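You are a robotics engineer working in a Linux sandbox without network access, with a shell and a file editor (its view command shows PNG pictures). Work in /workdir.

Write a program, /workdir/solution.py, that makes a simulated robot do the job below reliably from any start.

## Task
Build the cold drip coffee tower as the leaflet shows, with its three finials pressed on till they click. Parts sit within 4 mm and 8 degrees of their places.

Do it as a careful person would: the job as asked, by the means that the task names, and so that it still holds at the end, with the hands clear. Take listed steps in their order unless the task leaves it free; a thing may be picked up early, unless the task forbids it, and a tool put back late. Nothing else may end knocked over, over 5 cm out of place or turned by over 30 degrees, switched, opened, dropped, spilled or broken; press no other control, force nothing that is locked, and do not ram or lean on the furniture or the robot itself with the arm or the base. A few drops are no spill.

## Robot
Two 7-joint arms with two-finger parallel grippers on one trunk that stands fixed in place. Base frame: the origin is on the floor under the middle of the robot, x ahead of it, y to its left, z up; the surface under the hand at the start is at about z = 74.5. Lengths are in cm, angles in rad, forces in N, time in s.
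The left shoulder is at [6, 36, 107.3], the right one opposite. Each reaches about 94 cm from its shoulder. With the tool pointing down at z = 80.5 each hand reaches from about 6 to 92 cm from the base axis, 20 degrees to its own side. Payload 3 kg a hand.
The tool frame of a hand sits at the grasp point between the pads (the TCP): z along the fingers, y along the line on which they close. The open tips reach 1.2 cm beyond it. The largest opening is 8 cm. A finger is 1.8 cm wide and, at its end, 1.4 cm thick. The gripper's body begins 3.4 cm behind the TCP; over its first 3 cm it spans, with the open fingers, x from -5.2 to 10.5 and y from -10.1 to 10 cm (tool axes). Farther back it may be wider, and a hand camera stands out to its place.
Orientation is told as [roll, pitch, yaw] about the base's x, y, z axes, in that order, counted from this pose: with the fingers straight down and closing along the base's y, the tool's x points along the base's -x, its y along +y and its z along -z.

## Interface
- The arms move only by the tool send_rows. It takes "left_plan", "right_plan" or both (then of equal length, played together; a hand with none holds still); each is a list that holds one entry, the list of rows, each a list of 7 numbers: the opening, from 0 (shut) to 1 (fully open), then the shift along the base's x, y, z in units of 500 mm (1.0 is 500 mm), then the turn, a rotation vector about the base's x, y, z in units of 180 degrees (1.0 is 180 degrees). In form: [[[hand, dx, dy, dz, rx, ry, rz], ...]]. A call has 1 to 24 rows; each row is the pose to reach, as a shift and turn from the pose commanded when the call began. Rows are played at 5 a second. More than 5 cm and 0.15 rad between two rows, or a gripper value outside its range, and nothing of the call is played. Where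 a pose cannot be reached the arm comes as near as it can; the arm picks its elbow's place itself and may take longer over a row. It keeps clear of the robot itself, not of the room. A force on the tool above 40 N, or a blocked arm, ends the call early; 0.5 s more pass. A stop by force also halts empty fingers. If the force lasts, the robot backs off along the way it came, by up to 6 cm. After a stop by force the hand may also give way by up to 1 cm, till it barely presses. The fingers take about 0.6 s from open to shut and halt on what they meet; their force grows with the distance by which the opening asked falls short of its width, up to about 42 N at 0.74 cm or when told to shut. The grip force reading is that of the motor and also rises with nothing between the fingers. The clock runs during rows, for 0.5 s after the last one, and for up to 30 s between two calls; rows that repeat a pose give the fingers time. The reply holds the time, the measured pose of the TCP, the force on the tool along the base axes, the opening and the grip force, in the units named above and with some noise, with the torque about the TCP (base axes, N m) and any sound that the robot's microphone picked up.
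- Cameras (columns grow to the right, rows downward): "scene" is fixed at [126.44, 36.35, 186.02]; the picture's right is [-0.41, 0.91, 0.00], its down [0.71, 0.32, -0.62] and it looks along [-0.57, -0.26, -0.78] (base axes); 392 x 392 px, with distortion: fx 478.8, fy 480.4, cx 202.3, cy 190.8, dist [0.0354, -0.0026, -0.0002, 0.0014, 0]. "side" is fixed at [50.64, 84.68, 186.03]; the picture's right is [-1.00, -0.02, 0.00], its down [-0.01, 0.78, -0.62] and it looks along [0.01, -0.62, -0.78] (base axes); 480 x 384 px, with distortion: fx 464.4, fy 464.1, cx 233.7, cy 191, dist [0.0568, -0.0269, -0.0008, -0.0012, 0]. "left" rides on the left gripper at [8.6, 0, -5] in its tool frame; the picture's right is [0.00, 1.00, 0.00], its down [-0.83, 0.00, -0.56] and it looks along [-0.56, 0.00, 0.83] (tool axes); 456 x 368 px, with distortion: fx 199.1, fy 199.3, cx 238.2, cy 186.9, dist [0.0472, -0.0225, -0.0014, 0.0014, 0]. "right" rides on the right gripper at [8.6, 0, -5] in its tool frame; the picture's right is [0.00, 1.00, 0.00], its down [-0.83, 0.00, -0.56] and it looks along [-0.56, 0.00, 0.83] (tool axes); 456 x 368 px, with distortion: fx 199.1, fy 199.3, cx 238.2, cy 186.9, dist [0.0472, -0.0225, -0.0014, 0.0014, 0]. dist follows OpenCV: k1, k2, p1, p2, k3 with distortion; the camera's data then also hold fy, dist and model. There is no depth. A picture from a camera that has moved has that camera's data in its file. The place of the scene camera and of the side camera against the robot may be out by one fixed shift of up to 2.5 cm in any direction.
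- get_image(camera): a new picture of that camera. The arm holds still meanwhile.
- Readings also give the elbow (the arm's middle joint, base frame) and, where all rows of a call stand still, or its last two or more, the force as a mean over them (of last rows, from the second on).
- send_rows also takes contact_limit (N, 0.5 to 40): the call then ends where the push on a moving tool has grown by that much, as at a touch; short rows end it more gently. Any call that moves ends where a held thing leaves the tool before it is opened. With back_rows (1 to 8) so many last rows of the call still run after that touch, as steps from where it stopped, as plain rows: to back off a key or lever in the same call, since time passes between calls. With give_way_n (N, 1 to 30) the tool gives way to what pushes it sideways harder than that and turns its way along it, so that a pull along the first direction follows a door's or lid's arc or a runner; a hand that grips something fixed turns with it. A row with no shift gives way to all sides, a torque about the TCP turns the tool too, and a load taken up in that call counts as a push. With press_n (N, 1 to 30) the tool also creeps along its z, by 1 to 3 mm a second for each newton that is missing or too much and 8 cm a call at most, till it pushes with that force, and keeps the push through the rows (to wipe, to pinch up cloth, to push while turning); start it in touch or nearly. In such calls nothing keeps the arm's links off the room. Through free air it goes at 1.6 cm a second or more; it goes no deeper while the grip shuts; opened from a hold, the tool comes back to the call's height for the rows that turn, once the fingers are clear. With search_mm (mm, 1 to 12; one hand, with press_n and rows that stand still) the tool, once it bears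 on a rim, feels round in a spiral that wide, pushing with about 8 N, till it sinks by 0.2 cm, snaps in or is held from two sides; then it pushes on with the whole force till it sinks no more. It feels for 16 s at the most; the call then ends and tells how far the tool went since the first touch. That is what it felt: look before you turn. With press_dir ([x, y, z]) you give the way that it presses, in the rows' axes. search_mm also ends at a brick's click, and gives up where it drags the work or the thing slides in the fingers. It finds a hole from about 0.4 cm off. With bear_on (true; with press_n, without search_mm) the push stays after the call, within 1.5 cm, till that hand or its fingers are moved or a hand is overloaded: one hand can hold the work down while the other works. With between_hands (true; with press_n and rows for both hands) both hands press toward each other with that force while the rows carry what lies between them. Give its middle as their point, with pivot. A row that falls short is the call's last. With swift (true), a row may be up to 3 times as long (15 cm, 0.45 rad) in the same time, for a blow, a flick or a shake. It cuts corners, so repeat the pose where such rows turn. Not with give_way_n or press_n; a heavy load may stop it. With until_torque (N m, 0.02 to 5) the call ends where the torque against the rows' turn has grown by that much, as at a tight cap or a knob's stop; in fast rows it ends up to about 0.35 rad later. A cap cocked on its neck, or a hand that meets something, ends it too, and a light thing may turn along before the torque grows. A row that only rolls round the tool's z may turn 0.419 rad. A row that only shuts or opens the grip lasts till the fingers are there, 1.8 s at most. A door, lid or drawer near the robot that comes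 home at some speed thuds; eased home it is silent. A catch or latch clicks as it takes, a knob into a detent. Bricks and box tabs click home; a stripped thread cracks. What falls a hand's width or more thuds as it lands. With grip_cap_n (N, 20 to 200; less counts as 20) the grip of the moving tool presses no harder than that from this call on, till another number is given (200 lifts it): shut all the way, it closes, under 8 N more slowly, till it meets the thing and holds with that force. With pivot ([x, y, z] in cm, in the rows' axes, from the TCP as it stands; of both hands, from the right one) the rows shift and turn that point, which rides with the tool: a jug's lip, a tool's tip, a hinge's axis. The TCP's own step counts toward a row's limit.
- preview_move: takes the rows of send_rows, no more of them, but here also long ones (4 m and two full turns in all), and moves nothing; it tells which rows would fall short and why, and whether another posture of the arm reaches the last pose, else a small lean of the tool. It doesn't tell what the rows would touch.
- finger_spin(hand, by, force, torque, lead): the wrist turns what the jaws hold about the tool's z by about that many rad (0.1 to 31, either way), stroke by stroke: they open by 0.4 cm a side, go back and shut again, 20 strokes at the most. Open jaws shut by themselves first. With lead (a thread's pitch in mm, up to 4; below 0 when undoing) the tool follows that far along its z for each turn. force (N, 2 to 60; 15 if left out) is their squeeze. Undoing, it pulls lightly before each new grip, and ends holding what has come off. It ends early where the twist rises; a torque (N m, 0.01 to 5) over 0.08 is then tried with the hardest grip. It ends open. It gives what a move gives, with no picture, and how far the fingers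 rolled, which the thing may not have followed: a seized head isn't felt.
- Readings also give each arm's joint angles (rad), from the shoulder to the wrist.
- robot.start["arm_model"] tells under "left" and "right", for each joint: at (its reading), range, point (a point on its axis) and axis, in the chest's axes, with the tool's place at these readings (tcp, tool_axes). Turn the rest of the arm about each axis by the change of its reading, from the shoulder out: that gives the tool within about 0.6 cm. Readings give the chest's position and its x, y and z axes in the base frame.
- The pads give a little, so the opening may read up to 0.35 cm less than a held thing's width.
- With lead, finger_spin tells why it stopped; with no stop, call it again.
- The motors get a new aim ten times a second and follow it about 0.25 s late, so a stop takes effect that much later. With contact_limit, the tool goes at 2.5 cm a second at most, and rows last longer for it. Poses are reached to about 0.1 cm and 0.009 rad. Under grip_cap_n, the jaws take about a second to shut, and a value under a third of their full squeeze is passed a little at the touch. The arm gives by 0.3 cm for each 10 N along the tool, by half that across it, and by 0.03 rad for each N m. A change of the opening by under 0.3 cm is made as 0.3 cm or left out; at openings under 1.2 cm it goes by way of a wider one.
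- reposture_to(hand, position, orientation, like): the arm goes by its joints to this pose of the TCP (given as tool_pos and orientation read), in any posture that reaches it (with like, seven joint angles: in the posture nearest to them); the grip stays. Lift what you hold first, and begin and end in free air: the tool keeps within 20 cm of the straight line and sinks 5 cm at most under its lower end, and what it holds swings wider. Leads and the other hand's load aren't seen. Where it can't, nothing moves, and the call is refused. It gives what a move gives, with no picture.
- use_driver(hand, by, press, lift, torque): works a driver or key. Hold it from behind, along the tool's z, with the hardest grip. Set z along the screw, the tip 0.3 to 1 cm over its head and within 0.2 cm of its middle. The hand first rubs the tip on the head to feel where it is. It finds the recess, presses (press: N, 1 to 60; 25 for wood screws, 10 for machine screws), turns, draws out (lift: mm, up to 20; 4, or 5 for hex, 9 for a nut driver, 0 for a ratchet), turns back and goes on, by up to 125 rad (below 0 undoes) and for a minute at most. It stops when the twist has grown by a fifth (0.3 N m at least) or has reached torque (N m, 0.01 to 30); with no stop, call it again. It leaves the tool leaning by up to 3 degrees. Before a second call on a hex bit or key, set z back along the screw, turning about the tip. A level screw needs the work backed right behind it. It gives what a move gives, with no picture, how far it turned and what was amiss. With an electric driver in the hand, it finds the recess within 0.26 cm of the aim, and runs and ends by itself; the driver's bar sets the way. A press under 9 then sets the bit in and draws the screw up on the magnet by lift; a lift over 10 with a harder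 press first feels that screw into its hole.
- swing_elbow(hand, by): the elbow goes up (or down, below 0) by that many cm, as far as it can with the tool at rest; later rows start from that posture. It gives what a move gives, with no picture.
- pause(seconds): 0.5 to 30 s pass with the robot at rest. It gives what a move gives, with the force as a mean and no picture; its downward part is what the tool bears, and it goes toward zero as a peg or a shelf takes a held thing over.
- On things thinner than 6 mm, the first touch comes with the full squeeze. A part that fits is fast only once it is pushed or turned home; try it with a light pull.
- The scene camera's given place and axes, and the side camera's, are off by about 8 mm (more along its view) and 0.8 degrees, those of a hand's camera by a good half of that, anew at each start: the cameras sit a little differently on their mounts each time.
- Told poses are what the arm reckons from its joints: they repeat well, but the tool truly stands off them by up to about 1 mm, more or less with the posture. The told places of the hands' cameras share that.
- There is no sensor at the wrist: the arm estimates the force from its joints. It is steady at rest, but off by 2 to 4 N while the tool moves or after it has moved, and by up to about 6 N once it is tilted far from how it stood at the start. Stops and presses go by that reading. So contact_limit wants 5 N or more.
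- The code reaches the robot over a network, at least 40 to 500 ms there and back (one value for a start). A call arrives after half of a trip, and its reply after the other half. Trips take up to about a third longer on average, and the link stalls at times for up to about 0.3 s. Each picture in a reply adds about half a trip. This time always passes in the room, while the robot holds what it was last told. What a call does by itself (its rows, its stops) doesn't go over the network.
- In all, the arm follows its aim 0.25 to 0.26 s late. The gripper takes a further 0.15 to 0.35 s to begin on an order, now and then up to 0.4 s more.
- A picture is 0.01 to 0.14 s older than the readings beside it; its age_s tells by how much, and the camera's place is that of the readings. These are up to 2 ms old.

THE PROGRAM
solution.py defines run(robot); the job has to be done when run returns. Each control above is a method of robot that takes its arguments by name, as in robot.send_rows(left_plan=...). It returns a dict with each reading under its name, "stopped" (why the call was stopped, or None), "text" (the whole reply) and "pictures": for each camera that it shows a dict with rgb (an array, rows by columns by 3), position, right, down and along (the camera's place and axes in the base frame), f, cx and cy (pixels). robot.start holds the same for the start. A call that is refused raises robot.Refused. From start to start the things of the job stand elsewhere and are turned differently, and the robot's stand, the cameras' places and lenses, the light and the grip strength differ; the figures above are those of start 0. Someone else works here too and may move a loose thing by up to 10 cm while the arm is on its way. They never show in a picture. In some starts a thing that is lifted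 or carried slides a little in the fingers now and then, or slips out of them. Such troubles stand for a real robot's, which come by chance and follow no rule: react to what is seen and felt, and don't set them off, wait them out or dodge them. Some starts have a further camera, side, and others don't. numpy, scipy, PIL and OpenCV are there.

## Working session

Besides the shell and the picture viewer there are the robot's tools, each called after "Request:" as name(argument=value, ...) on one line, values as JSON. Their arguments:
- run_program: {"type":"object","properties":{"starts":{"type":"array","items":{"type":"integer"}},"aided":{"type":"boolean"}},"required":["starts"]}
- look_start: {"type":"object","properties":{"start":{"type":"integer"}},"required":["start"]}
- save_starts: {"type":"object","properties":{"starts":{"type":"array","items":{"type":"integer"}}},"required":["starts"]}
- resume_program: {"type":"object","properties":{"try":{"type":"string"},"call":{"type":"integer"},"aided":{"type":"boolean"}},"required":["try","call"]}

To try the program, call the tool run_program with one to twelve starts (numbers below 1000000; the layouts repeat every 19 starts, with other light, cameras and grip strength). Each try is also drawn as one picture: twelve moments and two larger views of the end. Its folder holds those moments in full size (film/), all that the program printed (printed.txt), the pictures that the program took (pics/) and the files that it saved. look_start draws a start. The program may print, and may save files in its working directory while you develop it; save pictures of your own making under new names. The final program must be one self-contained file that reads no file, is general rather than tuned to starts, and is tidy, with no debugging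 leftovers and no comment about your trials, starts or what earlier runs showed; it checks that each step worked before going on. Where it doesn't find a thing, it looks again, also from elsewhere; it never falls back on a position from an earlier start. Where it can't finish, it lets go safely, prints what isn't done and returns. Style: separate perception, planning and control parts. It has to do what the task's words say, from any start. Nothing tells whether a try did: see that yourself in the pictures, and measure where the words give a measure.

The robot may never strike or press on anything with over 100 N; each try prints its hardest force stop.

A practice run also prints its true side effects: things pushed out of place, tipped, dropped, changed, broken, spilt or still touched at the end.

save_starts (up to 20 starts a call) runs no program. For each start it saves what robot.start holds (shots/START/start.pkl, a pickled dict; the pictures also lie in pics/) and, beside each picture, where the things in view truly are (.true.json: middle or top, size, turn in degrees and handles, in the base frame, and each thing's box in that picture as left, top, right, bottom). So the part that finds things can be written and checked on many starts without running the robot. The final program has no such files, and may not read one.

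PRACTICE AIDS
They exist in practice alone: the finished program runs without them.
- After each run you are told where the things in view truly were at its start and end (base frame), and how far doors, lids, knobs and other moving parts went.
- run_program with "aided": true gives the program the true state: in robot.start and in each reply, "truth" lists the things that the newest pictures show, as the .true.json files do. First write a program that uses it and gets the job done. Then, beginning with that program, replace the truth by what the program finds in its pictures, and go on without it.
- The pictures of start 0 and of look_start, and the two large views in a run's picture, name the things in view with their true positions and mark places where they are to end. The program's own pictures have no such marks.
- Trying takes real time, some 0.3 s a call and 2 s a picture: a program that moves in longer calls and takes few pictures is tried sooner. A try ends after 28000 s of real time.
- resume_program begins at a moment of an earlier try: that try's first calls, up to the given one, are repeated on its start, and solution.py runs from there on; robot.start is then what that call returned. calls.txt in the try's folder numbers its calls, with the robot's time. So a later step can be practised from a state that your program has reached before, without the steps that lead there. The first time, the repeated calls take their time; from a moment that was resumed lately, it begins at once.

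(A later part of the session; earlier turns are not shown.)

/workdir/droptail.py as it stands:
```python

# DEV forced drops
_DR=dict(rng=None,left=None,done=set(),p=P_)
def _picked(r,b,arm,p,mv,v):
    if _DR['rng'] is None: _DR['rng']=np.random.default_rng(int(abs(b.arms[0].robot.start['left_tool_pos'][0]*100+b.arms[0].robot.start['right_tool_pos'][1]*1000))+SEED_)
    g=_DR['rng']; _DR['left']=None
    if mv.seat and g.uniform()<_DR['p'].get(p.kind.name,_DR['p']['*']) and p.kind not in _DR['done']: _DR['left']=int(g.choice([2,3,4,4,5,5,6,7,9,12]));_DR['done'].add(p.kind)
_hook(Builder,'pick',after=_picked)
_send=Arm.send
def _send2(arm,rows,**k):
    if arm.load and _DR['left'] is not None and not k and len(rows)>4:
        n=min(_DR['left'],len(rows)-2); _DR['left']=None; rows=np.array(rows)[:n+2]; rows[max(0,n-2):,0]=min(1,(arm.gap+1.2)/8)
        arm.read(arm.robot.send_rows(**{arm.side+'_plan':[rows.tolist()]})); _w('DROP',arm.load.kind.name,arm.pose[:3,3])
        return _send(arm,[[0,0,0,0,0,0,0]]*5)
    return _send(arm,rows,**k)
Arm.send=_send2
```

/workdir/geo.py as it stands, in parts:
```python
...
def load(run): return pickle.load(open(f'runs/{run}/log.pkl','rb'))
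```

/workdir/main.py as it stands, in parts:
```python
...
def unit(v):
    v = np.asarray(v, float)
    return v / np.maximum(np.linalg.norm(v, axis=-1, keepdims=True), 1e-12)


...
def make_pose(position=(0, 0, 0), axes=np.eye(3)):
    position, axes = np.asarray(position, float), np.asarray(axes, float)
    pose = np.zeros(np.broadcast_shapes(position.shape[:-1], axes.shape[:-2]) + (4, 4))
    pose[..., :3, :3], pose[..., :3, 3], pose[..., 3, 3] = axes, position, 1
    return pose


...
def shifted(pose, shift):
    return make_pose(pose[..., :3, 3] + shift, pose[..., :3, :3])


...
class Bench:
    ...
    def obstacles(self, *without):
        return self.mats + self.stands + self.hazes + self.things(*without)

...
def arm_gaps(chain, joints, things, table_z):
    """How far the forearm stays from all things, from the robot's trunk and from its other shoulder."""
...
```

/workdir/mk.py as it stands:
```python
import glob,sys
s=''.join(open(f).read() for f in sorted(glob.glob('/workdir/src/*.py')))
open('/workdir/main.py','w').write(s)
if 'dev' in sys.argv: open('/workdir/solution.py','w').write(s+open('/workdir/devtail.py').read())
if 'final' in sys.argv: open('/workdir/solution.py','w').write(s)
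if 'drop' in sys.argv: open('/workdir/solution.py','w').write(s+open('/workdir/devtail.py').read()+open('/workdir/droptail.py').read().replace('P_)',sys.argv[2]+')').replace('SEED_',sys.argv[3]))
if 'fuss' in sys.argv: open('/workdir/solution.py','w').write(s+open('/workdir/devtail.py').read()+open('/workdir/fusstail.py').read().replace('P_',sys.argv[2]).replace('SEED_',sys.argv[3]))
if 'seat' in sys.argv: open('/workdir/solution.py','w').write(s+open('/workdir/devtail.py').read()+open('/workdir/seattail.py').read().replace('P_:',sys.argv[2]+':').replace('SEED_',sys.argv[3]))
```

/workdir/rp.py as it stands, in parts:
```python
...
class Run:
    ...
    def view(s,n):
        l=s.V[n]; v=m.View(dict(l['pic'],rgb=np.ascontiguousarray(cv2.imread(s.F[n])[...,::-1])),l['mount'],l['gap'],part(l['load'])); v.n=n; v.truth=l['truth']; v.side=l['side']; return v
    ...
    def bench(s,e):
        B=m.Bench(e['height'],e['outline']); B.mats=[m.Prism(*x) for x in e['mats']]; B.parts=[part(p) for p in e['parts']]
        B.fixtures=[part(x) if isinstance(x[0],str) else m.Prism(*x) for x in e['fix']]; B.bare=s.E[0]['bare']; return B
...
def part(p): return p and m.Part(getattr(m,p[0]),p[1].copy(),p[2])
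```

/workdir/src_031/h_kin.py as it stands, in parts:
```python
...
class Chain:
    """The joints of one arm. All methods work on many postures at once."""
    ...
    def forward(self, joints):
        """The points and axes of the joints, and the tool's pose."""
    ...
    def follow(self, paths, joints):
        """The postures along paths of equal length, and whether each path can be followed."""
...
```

View /workdir/v/p81.png

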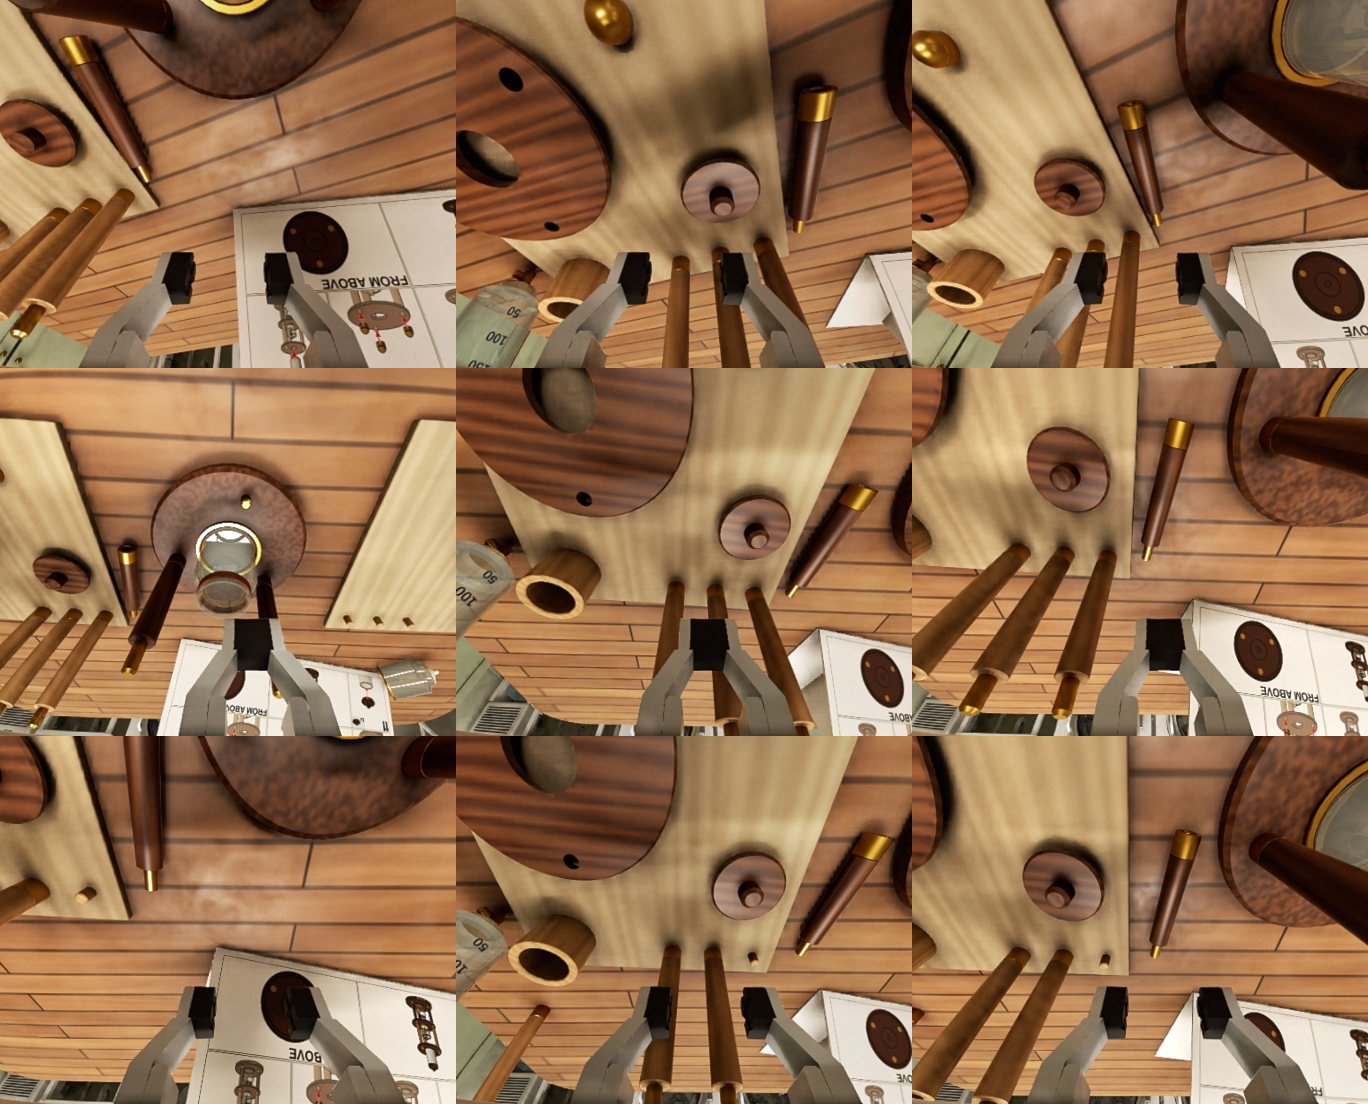

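```bash
cd /workdir && cp -r src src_034 && python mk.py seat 0.55 2
```

```text
(no output)
```

Request:
run_program(starts=[78,83,84,85,86,87], aided=true)

```text
start 78: the program ran to its end; ended at 1448 s after 1057 calls; force stops 0; side effects: none; picture: runs/035_start78/film.png
truly, at the start (base frame, cm): drip tower base middle [58.6, 0.5, 76.3], turned 79.0 degrees; drip carafe middle [64.7, 18.5, 79.3], turned 161.0 degrees; short tower post middle [74.2, 27.6, 81.8], turned -91.0 degrees; long tower post middle [73.0, -18.0, 82.4], turned -90.0 degrees; short tower post middle [74.1, 23.1, 81.8], turned -91.0 degrees; long tower post middle [73.0, -22.5, 82.4], turned -90.0 degrees; short tower post middle [74.0, 18.6, 81.8], turned -91.0 degrees; long tower post middle [73.0, -27.0, 82.4], turned -90.0 degrees; tower deck middle [57.8, 35.2, 77.1], turned -91.0 degrees; tower deck middle [56.5, -34.2, 77.1], turned -90.0 degrees; grounds glass middle [82.7, 31.0, 77.3], turned -130.0 degrees; filter stone middle [49.3, 23.0, 79.1], turned -15.0 degrees; water flask middle [75.6, -43.4, 80.4], turned 113.0 degrees; flask lid middle [66.3, -19.9, 77.0], turned -153.0 degrees; finial middle [58.1, -22.4, 76.5], turned -4.0 degrees; finial middle [59.8, -14.3, 75.5], turned -92.0 degrees
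truly, at the end (base frame, cm): drip tower base middle [58.6, 0.5, 76.3], turned 79.0 degrees; drip carafe middle [58.7, 0.5, 80.5], turned 159.0 degrees; short tower post middle [60.6, -5.4, 83.0], turned -99.0 degrees; long tower post middle [60.5, -5.3, 94.9], turned -88.0 degrees; short tower post middle [52.5, 1.7, 83.0], turned -103.0 degrees; long tower post middle [52.5, 1.8, 94.9], turned -88.0 degrees; short tower post middle [62.7, 5.2, 83.0], turned -147.0 degrees; long tower post middle [62.7, 5.2, 94.9], turned 20.0 degrees; tower deck middle [58.6, 0.6, 100.6], turned -161.0 degrees; tower deck middle [58.6, 0.5, 87.6], turned -42.0 degrees; grounds glass middle [58.7, 0.5, 89.8], turned -110.0 degrees; filter stone middle [58.6, 0.6, 92.0], turned -15.0 degrees; water flask middle [58.5, 0.7, 102.9], turned 117.0 degrees; flask lid middle [58.5, 0.7, 109.5], turned -167.0 degrees; finial middle [60.5, -5.3, 102.1], turned 3.0 degrees; finial middle [52.5, 1.8, 102.1], turned -91.0 degrees
Trying again: the short post slipped out of the left hand
Trying again: the deck slipped out of the right hand
Trying again: the filter stone slipped out of the left hand
Trying again: the long post slipped out of the right hand
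Trying again: the deck slipped out of the left hand
Trying again: the finial has shifted
Trying again: the finial is not where it was
Trying again: the finial slipped out of the right hand
Trying again: the flask slipped out of the right hand
Trying again: the lid slipped out of the right hand
The tower is built.

start 83: the program ran to its end; ended at 1569 s after 1041 calls; force stops 0; side effects: none; picture: runs/035_start83/film.png
truly, at the start (base frame, cm): drip tower base middle [46.5, 10.6, 76.3], turned -98.0 degrees; drip carafe middle [42.3, 27.4, 79.3], turned 42.0 degrees; short tower post middle [56.5, 35.7, 81.8], turned -99.0 degrees; long tower post middle [58.0, -8.0, 82.4], turned -90.0 degrees; short tower post middle [55.8, 31.3, 81.8], turned -99.0 degrees; long tower post middle [58.0, -12.5, 82.4], turned -90.0 degrees; short tower post middle [55.0, 26.9, 81.8], turned -99.0 degrees; long tower post middle [58.0, -17.0, 82.4], turned -90.0 degrees; tower deck middle [41.4, 45.5, 77.1], turned -99.0 degrees; tower deck middle [41.5, -24.2, 77.1], turned -90.0 degrees; grounds glass middle [56.8, 59.2, 77.3], turned -12.0 degrees; filter stone middle [35.2, 32.7, 79.1], turned -99.0 degrees; water flask middle [63.0, -32.2, 80.4], turned 72.0 degrees; flask lid middle [50.3, -7.4, 77.0], turned -116.0 degrees; finial middle [43.5, -10.1, 76.5], turned 145.0 degrees; finial middle [36.1, -13.6, 76.5], turned 130.0 degrees
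truly, at the end (base frame, cm): drip tower base middle [46.5, 10.6, 76.3], turned -98.0 degrees; drip carafe middle [46.5, 10.7, 80.5], turned 36.0 degrees; short tower post middle [52.7, 9.8, 83.0], turned -68.0 degrees; long tower post middle [52.7, 9.8, 94.9], turned -90.0 degrees; short tower post middle [44.2, 16.4, 83.0], turned -97.0 degrees; long tower post middle [42.7, 5.7, 95.0], turned -96.0 degrees; short tower post middle [42.7, 5.7, 83.0], turned 14.0 degrees; long tower post middle [44.2, 16.4, 94.9], turned -90.0 degrees; tower deck middle [46.5, 10.7, 100.6], turned -98.0 degrees; tower deck middle [46.5, 10.6, 87.6], turned 142.0 degrees; grounds glass middle [46.5, 10.5, 89.8], turned -23.0 degrees; filter stone middle [46.5, 10.4, 92.0], turned -106.0 degrees; water flask middle [46.4, 10.8, 102.9], turned 75.0 degrees; flask lid middle [46.5, 10.7, 109.5], turned -122.0 degrees; finial middle [52.7, 9.8, 102.1], turned 143.0 degrees; finial middle [44.2, 16.4, 102.1], turned 142.0 degrees
Trying again: the short post slipped out of the left hand
Trying again: the deck slipped out of the left hand
Trying again: the deck slipped out of the left hand
Trying again: the grounds glass slipped out of the left hand
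Trying again: the filter stone slipped out of the left hand
Trying again: the long post slipped out of the right hand
Trying again: the deck slipped out of the left hand
Trying again: the finial slipped out of the right hand
Trying again: the finial slipped out of the right hand
Trying again: the finial slipped out of the left hand
Trying again: the flask slipped out of the right hand
Trying again: the lid slipped out of the right hand
The tower is built.

start 84: the program ran to its end; ended at 1625 s after 1071 calls; force stops 0; side effects: dt finial1 on the floor; picture: runs/035_start84/film.png
truly, at the start (base frame, cm): drip tower base middle [37.6, 3.0, 76.3], turned -87.0 degrees; drip carafe middle [41.5, 24.1, 79.3], turned -87.0 degrees; short tower post middle [52.6, 31.2, 81.8], turned -87.0 degrees; long tower post middle [51.6, -13.1, 82.4], turned -91.0 degrees; short tower post middle [52.8, 26.7, 81.8], turned -87.0 degrees; long tower post middle [51.5, -17.6, 82.4], turned -91.0 degrees; short tower post middle [53.1, 22.2, 81.8], turned -87.0 degrees; long tower post middle [51.4, -22.1, 82.4], turned -91.0 degrees; tower deck middle [35.7, 37.4, 77.1], turned -87.0 degrees; tower deck middle [34.7, -28.9, 77.1], turned -91.0 degrees; grounds glass middle [58.6, 38.1, 77.7], turned -5.0 degrees; filter stone middle [32.5, 23.5, 79.1], turned -87.0 degrees; water flask middle [54.9, -28.1, 80.4], turned 72.0 degrees; flask lid middle [44.8, -15.8, 77.0], turned -91.0 degrees; finial middle [28.1, -18.1, 76.5], turned -111.0 degrees; finial middle [29.2, -10.8, 76.5], turned 21.0 degrees
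truly, at the end (base frame, cm): drip tower base middle [37.6, 3.0, 76.3], turned -87.0 degrees; drip carafe middle [37.6, 2.9, 80.5], turned -111.0 degrees; short tower post middle [34.2, 8.2, 83.0], turned -98.0 degrees; long tower post middle [34.7, -2.5, 94.9], turned -86.0 degrees; short tower post middle [34.7, -2.5, 83.0], turned -86.0 degrees; long tower post middle [43.7, 3.3, 94.9], turned -126.0 degrees; short tower post middle [43.8, 3.3, 83.0], turned -64.0 degrees; long tower post middle [34.2, 8.2, 94.9], turned -82.0 degrees; tower deck middle [37.6, 3.0, 87.6], turned -87.0 degrees; tower deck middle [37.6, 3.0, 100.6], turned 153.0 degrees; grounds glass middle [37.6, 3.0, 89.8], turned -80.0 degrees; filter stone middle [37.6, 3.1, 92.0], turned -87.0 degrees; water flask middle [54.9, -28.1, 80.4], turned 72.0 degrees; flask lid middle [44.8, -15.8, 77.0], turned -91.0 degrees; finial middle [44.1, 113.9, 1.0], turned 175.0 degrees; finial middle [34.7, -2.5, 102.1], turned 21.0 degrees
Trying again: the short post slipped out of the left hand
Trying again: the deck slipped out of the left hand
Trying again: the long post slipped out of the right hand
Trying again: the finial slipped out of the left hand
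Giving up: no finial is to be found
Not done: finial, flask, lid.

start 85: the program ran to its end; ended at 1456 s after 828 calls; force stops 0; side effects: none; picture: runs/035_start85/film.png
truly, at the start (base frame, cm): drip tower base middle [39.2, 0.9, 76.3], turned 63.0 degrees; drip carafe middle [43.3, 20.8, 79.3], turned -93.0 degrees; short tower post middle [55.1, 26.6, 81.8], turned -96.0 degrees; long tower post middle [54.9, -17.1, 82.4], turned -94.0 degrees; short tower post middle [54.9, 22.1, 81.8], turned -93.0 degrees; long tower post middle [54.6, -21.6, 82.4], turned -94.0 degrees; short tower post middle [54.6, 17.6, 81.8], turned -93.0 degrees; long tower post middle [54.3, -26.1, 82.4], turned -94.0 degrees; tower deck middle [39.1, 34.8, 77.1], turned -93.0 degrees; tower deck middle [37.3, -32.1, 77.1], turned -94.0 degrees; grounds glass middle [60.9, 28.1, 77.3], turned 21.0 degrees; filter stone middle [27.9, 21.6, 78.6], turned 172.0 degrees; water flask middle [47.8, -25.4, 78.8], turned 14.0 degrees; flask lid middle [45.9, -17.9, 77.0], turned -95.0 degrees; finial middle [27.2, -19.0, 75.5], turned -158.0 degrees; finial middle [39.5, -17.3, 76.5], turned -127.0 degrees
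truly, at the end (base frame, cm): drip tower base middle [39.2, 0.9, 76.3], turned 63.0 degrees; drip carafe middle [39.2, 0.9, 80.5], turned -90.0 degrees; short tower post middle [39.5, -5.3, 83.0], turned -128.0 degrees; long tower post middle [39.5, -5.4, 94.9], turned -97.0 degrees; short tower post middle [33.7, 3.7, 83.1], turned -5.0 degrees; long tower post middle [33.7, 3.7, 95.0], turned -116.0 degrees; short tower post middle [44.4, 4.3, 83.1], turned -143.0 degrees; long tower post middle [44.4, 4.3, 95.0], turned -93.0 degrees; tower deck middle [39.2, 0.9, 100.6], turned -58.0 degrees; tower deck middle [39.2, 0.9, 87.6], turned -57.0 degrees; grounds glass middle [39.2, 0.8, 89.8], turned 35.0 degrees; filter stone middle [39.2, 0.8, 92.0], turned 166.0 degrees; water flask middle [39.3, 0.8, 102.9], turned 42.0 degrees; flask lid middle [39.3, 0.8, 109.5], turned -93.0 degrees; finial middle [44.4, 4.3, 102.1], turned -157.0 degrees; finial middle [39.5, -5.3, 102.1], turned -96.0 degrees
Trying again: the short post slipped out of the left hand
Trying again: the grounds glass slipped out of the left hand
Trying again: the long post slipped out of the right hand
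Trying again: the deck slipped out of the left hand
Trying again: the right arm finds no way to the finial
Trying again: the finial slipped out of the left hand
Trying again: the flask slipped out of the right hand
The tower is built.

start 86: the program ran to its end; ended at 1361 s after 957 calls; force stops 0; side effects: dt finial3 is still touched; picture: runs/035_start86/film.png
truly, at the start (base frame, cm): drip tower base middle [45.7, -1.3, 76.3], turned -104.0 degrees; drip carafe middle [49.8, 16.6, 79.3], turned 157.0 degrees; short tower post middle [58.7, 27.2, 81.8], turned -93.0 degrees; long tower post middle [58.0, -18.0, 82.4], turned -90.0 degrees; short tower post middle [58.4, 22.7, 81.8], turned -93.0 degrees; long tower post middle [58.0, -22.5, 82.4], turned -90.0 degrees; short tower post middle [58.2, 18.2, 81.8], turned -93.0 degrees; long tower post middle [58.0, -27.0, 82.4], turned -90.0 degrees; tower deck middle [42.6, 35.3, 77.1], turned -93.0 degrees; tower deck middle [41.5, -34.2, 77.1], turned -90.0 degrees; grounds glass middle [59.7, 32.8, 79.9], turned -87.0 degrees; filter stone middle [37.7, 18.4, 79.1], turned 167.0 degrees; water flask middle [72.1, -41.8, 77.5], turned 73.0 degrees; flask lid middle [49.5, -20.5, 77.0], turned -90.0 degrees; finial middle [47.5, -13.1, 75.5], turned 19.0 degrees; finial middle [39.3, -20.6, 76.5], turned -90.0 degrees
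truly, at the end (base frame, cm): drip tower base middle [45.7, -1.3, 76.3], turned -104.0 degrees; drip carafe middle [45.7, -1.3, 80.5], turned 124.0 degrees; short tower post middle [41.3, -5.7, 83.0], turned -143.0 degrees; long tower post middle [41.3, -5.7, 94.9], turned -81.0 degrees; short tower post middle [51.7, -2.8, 83.0], turned -17.0 degrees; long tower post middle [51.8, -2.8, 94.9], turned -77.0 degrees; short tower post middle [44.0, 4.7, 83.0], turned -91.0 degrees; long tower post middle [44.0, 4.8, 94.9], turned -41.0 degrees; tower deck middle [45.7, -1.3, 100.6], turned -104.0 degrees; tower deck middle [45.7, -1.3, 87.6], turned 16.0 degrees; grounds glass middle [45.7, -1.4, 89.8], turned -84.0 degrees; filter stone middle [45.7, -1.3, 92.0], turned 171.0 degrees; water flask middle [72.1, -41.8, 77.5], turned 73.0 degrees; flask lid middle [49.5, -20.5, 77.0], turned -90.0 degrees; finial middle [51.8, -2.8, 102.1], turned -107.0 degrees; finial middle [41.3, -5.7, 102.1], turned -90.0 degrees
Trying again: the short post slipped out of the left hand
Trying again: the deck slipped out of the right hand
Trying again: the grounds glass slipped out of the left hand
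Trying again: the filter stone slipped out of the left hand
Trying again: the long post slipped out of the right hand
Trying again: the finial slipped out of the right hand
Trying again: the finial slipped out of the left hand
Trying again: the finial slipped out of the left hand
Trying again: the right arm finds no way to carry the finial
Trying again: the right arm finds no way back
Trying again: the right arm finds no way back
Trying again: the right arm finds no way back
Trying again: the right arm finds no way back
Trying again: the right arm finds no way back
Trying again: the right arm finds no way back
Trying again: the right arm finds no way back
Trying again: the right arm finds no way back
Trying again: the right arm finds no way back
Trying again: the right arm finds no way back
Trying again: the right arm finds no way back
Trying again: the right arm finds no way back
Trying again: the right arm finds no way back
Trying again: the right arm finds no way back
Trying again: the right arm finds no way back
Trying again: the right arm finds no way back
Trying again: the right arm finds no way back
Giving up: the tries for the finial are used up
Trying again: the right arm finds no way back
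Trying again: the right arm finds no way back
Trying again: the right arm finds no way back
The right arm stays where it is: the right arm finds no way back
Not done: finial, flask, lid.

start 87: the program ran to its end; ended at 1555 s after 1080 calls; force stops 0; side effects: none; picture: runs/035_start87/film.png
truly, at the start (base frame, cm): drip tower base middle [54.4, 5.8, 76.3], turned -26.0 degrees; drip carafe middle [59.6, 24.3, 79.3], turned -136.0 degrees; short tower post middle [65.9, 32.5, 81.8], turned -89.0 degrees; long tower post middle [69.7, -13.1, 82.4], turned -91.0 degrees; short tower post middle [66.0, 28.0, 81.8], turned -89.0 degrees; long tower post middle [69.6, -17.6, 82.4], turned -91.0 degrees; short tower post middle [66.1, 23.5, 81.8], turned -89.0 degrees; long tower post middle [69.5, -22.1, 82.4], turned -91.0 degrees; tower deck middle [49.2, 39.3, 77.1], turned -89.0 degrees; tower deck middle [52.8, -29.0, 77.1], turned -91.0 degrees; grounds glass middle [68.2, 47.4, 79.9], turned -125.0 degrees; filter stone middle [46.7, 27.1, 79.1], turned 89.0 degrees; water flask middle [71.4, -40.7, 80.4], turned 97.0 degrees; flask lid middle [61.1, -15.4, 77.0], turned -91.0 degrees; finial middle [39.3, -15.5, 75.5], turned 94.0 degrees; finial middle [54.4, -15.2, 76.5], turned -157.0 degrees
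truly, at the end (base frame, cm): drip tower base middle [49.0, 8.6, 76.3], turned -28.0 degrees; drip carafe middle [48.9, 8.7, 80.5], turned 70.0 degrees; long tower post middle [52.4, 3.3, 95.0], turned -83.0 degrees; short tower post middle [51.9, 14.1, 83.0], turned -91.0 degrees; long tower post middle [42.8, 8.4, 94.9], turned -98.0 degrees; short tower post middle [52.3, 3.3, 83.0], turned -1.0 degrees; long tower post middle [51.9, 14.1, 94.9], turned -86.0 degrees; tower deck middle [49.1, 8.6, 100.6], turned -148.0 degrees; tower deck middle [49.0, 8.6, 87.6], turned 92.0 degrees; grounds glass middle [48.9, 8.7, 89.8], turned -125.0 degrees; filter stone middle [49.0, 8.8, 92.0], turned 88.0 degrees; water flask middle [49.1, 8.6, 102.9], turned 98.0 degrees; flask lid middle [49.0, 8.7, 109.5], turned -93.0 degrees; finial middle [52.4, 3.3, 102.1], turned 116.0 degrees; finial middle [51.9, 14.1, 102.1], turned -156.0 degrees; finial middle [42.8, 8.4, 102.1], turned -37.0 degrees
Trying again: the carafe slipped out of the left hand
Trying again: the short post slipped out of the left hand
Trying again: the short post slipped out of the left hand
Trying again: the deck slipped out of the right hand
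Trying again: the grounds glass slipped out of the left hand
Trying again: the long post slipped out of the right hand
Trying again: the deck slipped out of the left hand
Trying again: the finial slipped out of the left hand
Trying again: the lid slipped out of the right hand
The tower is built.
```

```bash
cd /workdir && n=$(grep -n "no way to carry" runs/035_start86/dev.txt | head -1 | cut -d: -f1); grep -n "DROP finial" runs/035_start86/dev.txt | cut -c1-150; sed -n "$((n-60)),$((n+12))p" runs/035_start86/dev.txt | cut -c1-190 | awk '!/NOWAY/ || c++<8'; grep -n "FINDTOWER\|inspect base" runs/035_start87/dev.txt | cut -c1-160
```

```text
172:858s c601 p164 DROP finial h1.4 [ 0.25 -0.45  0.  ] [ 52.12  -3.23 103.59] err[ 0.32 -0.33 -0.11] t0.0/2 s0.00
1108s c782 p213   gap 1.86 q [ 0.25  0.09  0.17  2.82 -0.07  0.23 -1.61]
1122s c792 p216   load [0. 0. 0.] [-0.  0.  0.] s0.74
1122s c792 p216   tower True 0.59 ['[41.26 -5.63 94.93] err[-0.04  0.07  0.03] t0.0/0 s0.52']
1125s c794 p217   load [0. 0. 0.] [-0.  0.  0.] s0.75
1125s c794 p217   tower True 0.60 ['[41.26 -5.63 94.93] err[-0.04  0.07  0.03] t0.0/0 s0.52']
1126s c795 p217   over [ 41.23  -5.69 103.6 ] err[-0.07  0.01  0.  ] t0.0/0 s0.75 lean 0
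1129s c796 p217     send_rows stopped in row 10 (right hand): the force on the tool changed by as much as was asked; the [] [41.32, -5.65, 102.67] [-1.9, -0.1, 1.7] 1.86
1129s c796 p217   left -0.02
1134s c802 p219 SEATED finial [ 41.27  -5.69 102.17] err[-0.03  0.11 -0.03] t0.0/0 s0.77 cpu 138
1141s c807 p220     send_rows stopped in row 14 (right hand): the force on the tool changed by as much as was asked; the [] [41.32, -5.66, 104.48] [-2.1, -1.3, 3.1] 0.0
1141s c807 p220   left 0.07
1144s c808 p220     send_rows  ['heard: snap'] [41.41, -5.52, 104.31] [-3.2, -2.6, 30.0] 0.0
1152s c811 p220 NOWAY left [ 32.92  57.06 111.99] [ 33.46 -17.74  80.44] [-0.  0. -1.] [-0.7  -0.69  0.03  2.58  0.02  1.25 -0.69]
1161s c816 p221   elbow [ 0.42  0.78  0.78  1.93 -0.79  0.77  0.09] [ 0.69  0.64  0.48  1.96 -0.47  0.65 -0.1 ] [ 0.04 -0.01  0.03]
1171s c823 p223 inspect finial 3 [ 33.5  -17.13  76.6 ] err[ -7.8  -11.43 -25.5 ] t0.0/0 s0.68 moved 0.1
1175s c825 p223   elbow [ 0.38  0.57  0.79  2.24 -0.74  0.61 -2.35] [ 0.71  0.45  0.48  2.27 -0.43  0.51 -2.56] [-0.01 -0.02  0.02]
1183s c829 p224   confirm [ 33.51 -17.14  76.59] err[ -7.79 -11.44 -25.51] t0.0/0 s0.68
1183s c829 p224 inspect finial 4 [ 33.51 -17.14  76.59] err[ -7.79 -11.44 -25.51] t0.0/0 s0.64 moved 0.0
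1183s c829 p224 PICK finial left c5.0 seat lean 0 slant 0
1186s c831 p225   confirm [ 33.52 -17.14  76.6 ] err[ -7.78 -11.44 -25.5 ] t0.0/0 s0.68
1191s c834 p225     send_rows stopped in row 3 (left hand): the held thing left the tool; the commanded pose is now the  [] [33.36, -17.08, 79.48] [1.4, -1.0, -5.2] 0.0
1191s c834 p225 MISHAP the finial slipped out of the left hand
1208s c845 p226   elbow [-0.02 -0.69  0.98  2.84  0.74  0.89  0.06] [ 0.42 -0.48  0.49  2.88  0.33  0.72  0.36] [ 0.04  0.04 -0.08]
1216s c854 p229 search_near finial ['[ 51.78  -2.72 102.18] err[-0.02  0.08  0.08] t0.0/0 s0.84', '[ 41.27  -5.69 102.17] err[-0.03  0.01  0.07] t0.0/0 s0.77', '[ 33.44 -16.98  76.46] err[ -
1216s c854 p229 BLOCKER finial None
1235s c866 p232 inspect finial 3 [ 33.48 -17.16  76.61] err[ -7.82 -11.46 -25.49] t0.0/0 s0.65 moved 0.2
1240s c870 p233   confirm [ 33.48 -17.15  76.61] err[ -7.82 -11.45 -25.49] t0.0/0 s0.65
1240s c870 p233 inspect finial 4 [ 33.48 -17.15  76.61] err[ -7.82 -11.45 -25.49] t0.0/0 s0.66 moved 0.0
1240s c870 p233 PICK finial left c5.8 seat lean 0 slant 0
1243s c872 p234   confirm [ 33.48 -17.14  76.64] err[ -7.82 -11.44 -25.46] t0.0/0 s0.65
1248s c875 p234   gap 1.94 q [ 1.02  0.53  0.08  2.04 -0.07  0.58 -2.  ]
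1250s c877 p234     send_rows stopped in row 5 (left hand): the held thing left the tool; the commanded pose is now the  [] [33.37, -17.01, 89.05] [0.8, -1.7, -4.9] 0.76
1250s c877 p234 MISHAP the finial slipped out of the left hand
1272s c896 p238 search_near finial ['[ 51.78  -2.72 102.18] err[-0.02  0.08  0.08] t0.0/0 s0.84', '[ 41.27  -5.69 102.17] err[-0.03  0.01  0.07] t0.0/0 s0.77', '[ 29.09 -26.37  75.35] err[-1
1278s c898 p238 BLOCKER finial None
1287s c907 p241 inspect finial 3 [ 29.06 -26.32  75.44] err[-12.24 -20.62 -26.66] t90.0/0 s0.69 moved 0.1
1308s c912 p242   confirm [ 29.06 -26.32  75.46] err[-12.24 -20.62 -26.64] t90.0/0 s0.69
1308s c912 p242 inspect finial 4 [ 29.06 -26.33  75.46] err[-12.24 -20.63 -26.64] t90.0/0 s0.69 moved 0.0
1308s c912 p242 PICK finial right c11.3 seat lean 15 slant 75
1311s c914 p243   confirm [ 29.07 -26.33  75.47] err[-12.23 -20.63 -26.63] t90.0/0 s0.69
1316s c917 p243   gap 1.86 q [ 0.23 -0.04  0.23  3.   -0.44  0.41 -3.48]
1316s c917 p243 NOWAY right [ 29.54 -24.88  80.79] [ 39.13   8.11 104.73] [ 0.8  -0.54 -0.26] [ 0.23 -0.04  0.23  3.   -0.44  0.41 -3.48]
1316s c917 p243 NOWAY right [ 29.54 -24.88  80.79] [ 44.73  11.73 100.84] [ 0.8  -0.54 -0.26] [ 0.23 -0.04  0.23  3.   -0.44  0.41 -3.48]
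1316s c917 p243 NOWAY right [ 29.54 -24.88  80.79] [ 43.31   5.28 105.94] [ 0.8  -0.54 -0.26] [ 0.23 -0.04  0.23  3.   -0.44  0.41 -3.48]
1316s c917 p243 NOWAY right [ 29.54 -24.88  80.79] [ 46.48  11.28 100.84] [ 0.63 -0.73 -0.26] [ 0.23 -0.04  0.23  3.   -0.44  0.41 -3.48]
1316s c917 p243 NOWAY right [ 29.54 -24.88  80.79] [ 43.44   5.41 105.94] [ 0.63 -0.73 -0.26] [ 0.23 -0.04  0.23  3.   -0.44  0.41 -3.48]
1316s c917 p243 NOWAY right [ 29.54 -24.88  80.79] [38.57 12.54 95.63] [ 0.91 -0.32 -0.26] [ 0.23 -0.04  0.23  3.   -0.44  0.41 -3.48]
1316s c917 p243 NOWAY right [ 29.54 -24.88  80.79] [ 39.6  10.  100.2] [ 0.91 -0.32 -0.26] [ 0.23 -0.04  0.23  3.   -0.44  0.41 -3.48]
1316s c917 p243 RETRACE False
1316s c917 p243 MISHAP the right arm finds no way to carry the finial
1324s c919 p244   load [0. 0. 0.] [-0. -0.  0.] s0.64
1324s c919 p244 PUTBACK False
1324s c919 p244 RETRACE False
1324s c919 p244 MISHAP the right arm finds no way back
1326s c921 p245   load [0. 0. 0.] [-0. -0.  0.] s0.65
1326s c921 p245 PUTBACK False
1326s c921 p245 RETRACE False
3:99s c70 p21 inspect base 3 [48.92  8.6  76.16] err[-0.08  0.1  -0.14] t0.0/0 s0.65 dyaw0.4 moved 6.3
```

```bash
cd /workdir && cat src/h_kin.py; cat > t79.py <<'E'
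from rp import *
R=Run('035_start86')
st=pickle.load(open(sorted(glob.glob('shots/*/start.pkl'))[0],'rb'))
chest=m.make_pose(st["chest position"], np.transpose(st["chest axes"]))
ch=m.Chain(st['arm_model']['right'],chest)
print([j['range'] for j in st['arm_model']['right']['joints']] if 'joints' in st['arm_model']['right'] else st['arm_model']['right'].keys())
e=[e for e in R.E if e['ev']=='load' and e['views'][-1]==243][0]
B=R.bench(e); v=R.view(243); q=R.V[243]['joints']; load=part(e['load'])
print(q,v.tool, ch.forward(q[None])[2][0][:3,3], ch.shoulder)
for d in ([0,0,1],[.5,0,1],[1,0,1],[1,0,0]):
    path=m.shifted(v.tool,np.outer(np.arange(0,30,2),m.unit(np.array(d,float))))
    for k in (1,2,3,5,8,12,15):
        t,able=ch.follow(path[None,:k],q); print(d,2*(k-1),able,t[0,-1],m.arm_gaps(ch,t[0,-1:],B.obstacles(),B.height))
E
OMP_NUM_THREADS=1 python t79.py; grep -h "" shots/*/start.pkl >/dev/null 2>&1; ls shots | head -30
```

```text
# ======================================================================================
# Planning
# ======================================================================================

# ---- Kinematics ----------------------------------------------------------------------

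EASY_POSTURE = np.array([0.2, 0.0, 0.0, 2.1, 0.0, 1.15, -0.8])


class Chain:
    """The joints of one arm. All methods work on many postures at once."""

    def __init__(self, model, chest):
        self.zero = np.array(model["at"], float)
        self.limits = np.array(model["range"], float).T + [[0.06], [-0.06]]
        self.limits[0, 3] = 0.62  # the controller treats a straighter elbow as stretched
        self.points = to_world(chest, np.array(model["point"], float))
        self.axes = unit(model["axis"]) @ chest[:3, :3].T
        self.tool = chest @ make_pose(model["tcp"], Rotation.from_matrix(np.transpose(model["tool_axes"])).as_matrix())
        self.crosses = np.cross(np.eye(3), self.axes[:, None])
        self.shoulder = self.points[1]
        self.mirror = np.sign((self.points[3] - self.points[4]) @ self.axes[4])  # the arms are mirror images

    def forward(self, joints):
        """The points and axes of the joints, and the tool's pose."""
        angles = (joints - self.zero)[..., None, None]
        turns = np.eye(3) + np.sin(angles) * self.crosses + (1 - np.cos(angles)) * (self.crosses @ self.crosses)
        links = make_pose(self.points - (turns @ self.points[..., None])[..., 0], turns)
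        for k in range(1, 7):
            links[:, k] = links[:, k - 1] @ links[:, k]
        points = (links[..., :3, :3] @ self.points[..., None])[..., 0] + links[..., :3, 3]
        return points, (links[..., :3, :3] @ self.axes[..., None])[..., 0], links[:, 6] @ self.tool

    def solve(self, targets, joints, steps, ease=0.0):
        """Postures that reach the targets from the given ones, and whether they do."""
        for step in range(steps + 1):
            points, axes, tools = self.forward(joints)
            error = np.c_[(targets[:, :3, 3] - tools[:, :3, 3]) / 30,
                          rotvec(targets[:, :3, :3] @ tools[:, :3, :3].transpose(0, 2, 1))]
            if step == steps:
                return joints, np.linalg.norm(error, axis=1) < 0.012
            columns = np.concatenate([np.cross(axes, tools[:, None, :3, 3] - points) / 30, axes], 2)
            drift = (ease if step < steps - 3 else 0) * (EASY_POSTURE - joints) * [0.15, 0, 1, 0, 0.1, 0, 0]
            error = error - (columns * drift[..., None]).sum(1)
            damped = columns.transpose(0, 2, 1) @ columns + 2e-3 * np.eye(6)
            change = drift + (columns @ np.linalg.solve(damped, error[..., None]))[..., 0]
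            joints = np.clip(joints + change / np.maximum(1, np.abs(change).max(1, keepdims=True) / 0.5), *self.limits)

    def reach(self, targets):
        """Postures with the elbow up for targets anywhere, and whether they get there."""
        joints = np.tile(EASY_POSTURE, (len(targets), 1))
        _, axes, tools = self.forward(joints[:1])
        bearings = [np.arctan2(*(poses[:, 1::-1, 3] - self.shoulder[1::-1]).T) for poses in (targets, tools)]
        joints[:, 0] += (bearings[0] - bearings[1]) * axes[0, 0, 2]
        _, axes, tools = self.forward(joints)
        joints[:, 6] += twist_between(tools, targets) * np.sign(axes[0, 6] @ tools[0, :3, 2])
        return self.solve(targets, np.clip(joints, *self.limits), 14, ease=0.4)

    def follow(self, paths, joints):
        """The postures along paths of equal length, and whether each path can be followed."""
        track, able = [np.tile(joints, (len(paths), 1))], np.ones(len(paths), bool)
        for poses in paths.transpose(1, 0, 2, 3):
            joints, reached = self.solve(poses, track[-1], 3)
            able &= reached
            track.append(joints)
        return np.stack(track[1:], 1), able

    def strain(self, joints):
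        """How near the postures come to a joint's limit, a stretched arm or a straight wrist."""
        margin = np.minimum(joints - self.limits[0], self.limits[1] - joints)
        excess = np.concatenate([1 - margin / 0.35, (1.2 - joints[..., 3:4]) / 0.5, 1 - joints[..., 5:6] / 0.5,
                                 np.abs(joints[..., 4:5]) - 1.2], -1)
        return (np.maximum(excess, 0) ** 2).sum(-1)


def twist_between(start, end):
    """The turn about the tool's z that is left when its z has been swung from one pose to the other."""
    swung = swing(start[..., :3, 2], end[..., :3, 2]) @ start[..., :3, :3]
    return np.arctan2((swung[..., 1] * end[..., :3, 0]).sum(-1), (swung[..., 0] * end[..., :3, 0]).sum(-1))


def path_through(start, end, corners=(), laps=0, count=None, stride=4.0):
    """Poses along straight lines through the corners; the tool turns between the first corner and the last."""
    points = np.array([start[:3, 3], *corners, end[:3, 3]])
    twist = twist_between(start, end) + 2 * np.pi * laps
    lean = rotvec(swing(start[:3, 2], end[:3, 2]))
    lengths = np.r_[0, np.cumsum(np.linalg.norm(np.diff(points, axis=0), axis=1) + 1e-3)]
    turned = np.interp(lengths, lengths[[1, -2] if len(corners) else [0, -1]], [0, 1])
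    efforts = np.maximum(np.diff(lengths) / stride, np.diff(turned) * (abs(twist) + np.linalg.norm(lean)) / 0.13)
    marks = np.r_[0, np.cumsum(np.ceil(efforts))]
    rows = np.linspace(0, marks[-1], (count or int(marks[-1])) + 1)[1:]
    shares = np.interp(rows, marks, turned)[:, None]
    positions = np.stack([np.interp(rows, marks, points[:, k]) for k in range(3)], 1)
    return make_pose(positions, turn(shares * lean) @ start[:3, :3] @ turn(shares * twist * UP))


dict_keys(['at', 'range', 'point', 'axis', 'slides', 'tcp', 'tool_axes'])
[ 0.23 -0.04  0.23  3.   -0.44  0.41 -3.48] [[  0.34   0.94  -0.09  29.58]
 [  0.9   -0.35  -0.24 -24.87]
 [ -0.26  -0.    -0.97  80.81]
 [  0.     0.     0.     1.  ]] [ 29.55 -24.93  80.83] [  5.99 -36.   107.29]
[0, 0, 1] 0 [False] [ 0.23 -0.04  0.23  2.98 -0.43  0.42 -3.48] [3.]
[0, 0, 1] 2 [False] [ 0.26 -0.15  0.24  2.98 -0.3   0.49 -3.58] [3.]
[0, 0, 1] 4 [False] [ 0.32 -0.24  0.21  2.98 -0.22  0.57 -3.59] [3.]
[0, 0, 1] 8 [False] [ 0.45 -0.41  0.08  2.98 -0.19  0.75 -3.59] [3.]
[0, 0, 1] 14 [False] [ 0.61 -0.61 -0.08  2.96 -0.25  1.02 -3.59] [3.]
[0, 0, 1] 22 [False] [ 0.75 -0.78 -0.19  2.83 -0.29  1.32 -3.59] [3.]
[0, 0, 1] 28 [False] [ 0.82 -0.84 -0.21  2.7  -0.29  1.51 -3.59] [3.]
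[0.5, 0, 1] 0 [False] [ 0.23 -0.04  0.23  2.98 -0.43  0.42 -3.48] [3.]
[0.5, 0, 1] 2 [False] [ 0.25 -0.11  0.23  2.98 -0.33  0.48 -3.57] [3.]
[0.5, 0, 1] 4 [False] [ 0.27 -0.18  0.21  2.97 -0.27  0.55 -3.59] [3.]
[0.5, 0, 1] 8 [False] [ 0.36 -0.27  0.1   2.92 -0.24  0.7  -3.59] [3.]
[0.5, 0, 1] 14 [False] [ 0.53 -0.36 -0.1   2.82 -0.28  0.9  -3.59] [3.]
[0.5, 0, 1] 22 [False] [ 0.76 -0.43 -0.35  2.64 -0.36  1.14 -3.59] [3.]
[0.5, 0, 1] 28 [False] [ 0.94 -0.46 -0.51  2.48 -0.4   1.3  -3.59] [3.]
[1, 0, 1] 0 [False] [ 0.23 -0.04  0.23  2.98 -0.43  0.42 -3.48] [3.]
[1, 0, 1] 2 [False] [ 0.23 -0.08  0.22  2.97 -0.36  0.47 -3.56] [3.]
[1, 0, 1] 4 [False] [ 0.24 -0.12  0.21  2.94 -0.32  0.53 -3.59] [3.]
[1, 0, 1] 8 [False] [ 0.29 -0.16  0.14  2.87 -0.28  0.64 -3.59] [3.]
[1, 0, 1] 14 [False] [ 0.4  -0.19 -0.01  2.74 -0.28  0.79 -3.59] [3.]
[1, 0, 1] 22 [False] [ 0.58 -0.17 -0.23  2.53 -0.29  0.97 -3.59] [3.]
[1, 0, 1] 28 [False] [ 0.72 -0.13 -0.39  2.36 -0.28  1.09 -3.59] [3.]
[1, 0, 0] 0 [False] [ 0.23 -0.04  0.23  2.98 -0.43  0.42 -3.48] [3.]
[1, 0, 0] 2 [False] [ 0.21 -0.    0.21  2.94 -0.46  0.43 -3.49] [3.]
[1, 0, 0] 4 [False] [ 0.2   0.03  0.2   2.89 -0.47  0.45 -3.51] [3.]
[1, 0, 0] 8 [False] [ 0.17  0.1   0.18  2.78 -0.48  0.48 -3.55] [3.]
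[1, 0, 0] 14 [False] [ 0.14  0.21  0.16  2.61 -0.48  0.55 -3.59] [3.]
[1, 0, 0] 22 [False] [ 0.03  0.36  0.24  2.36 -0.5   0.66 -3.59] [3.]
[1, 0, 0] 28 [False] [-0.09  0.49  0.34  2.15 -0.56  0.76 -3.59] [3.]
0
1
10
11
12
13
14
15
16
17
18
2
3
4
5
6
7
8
9
```

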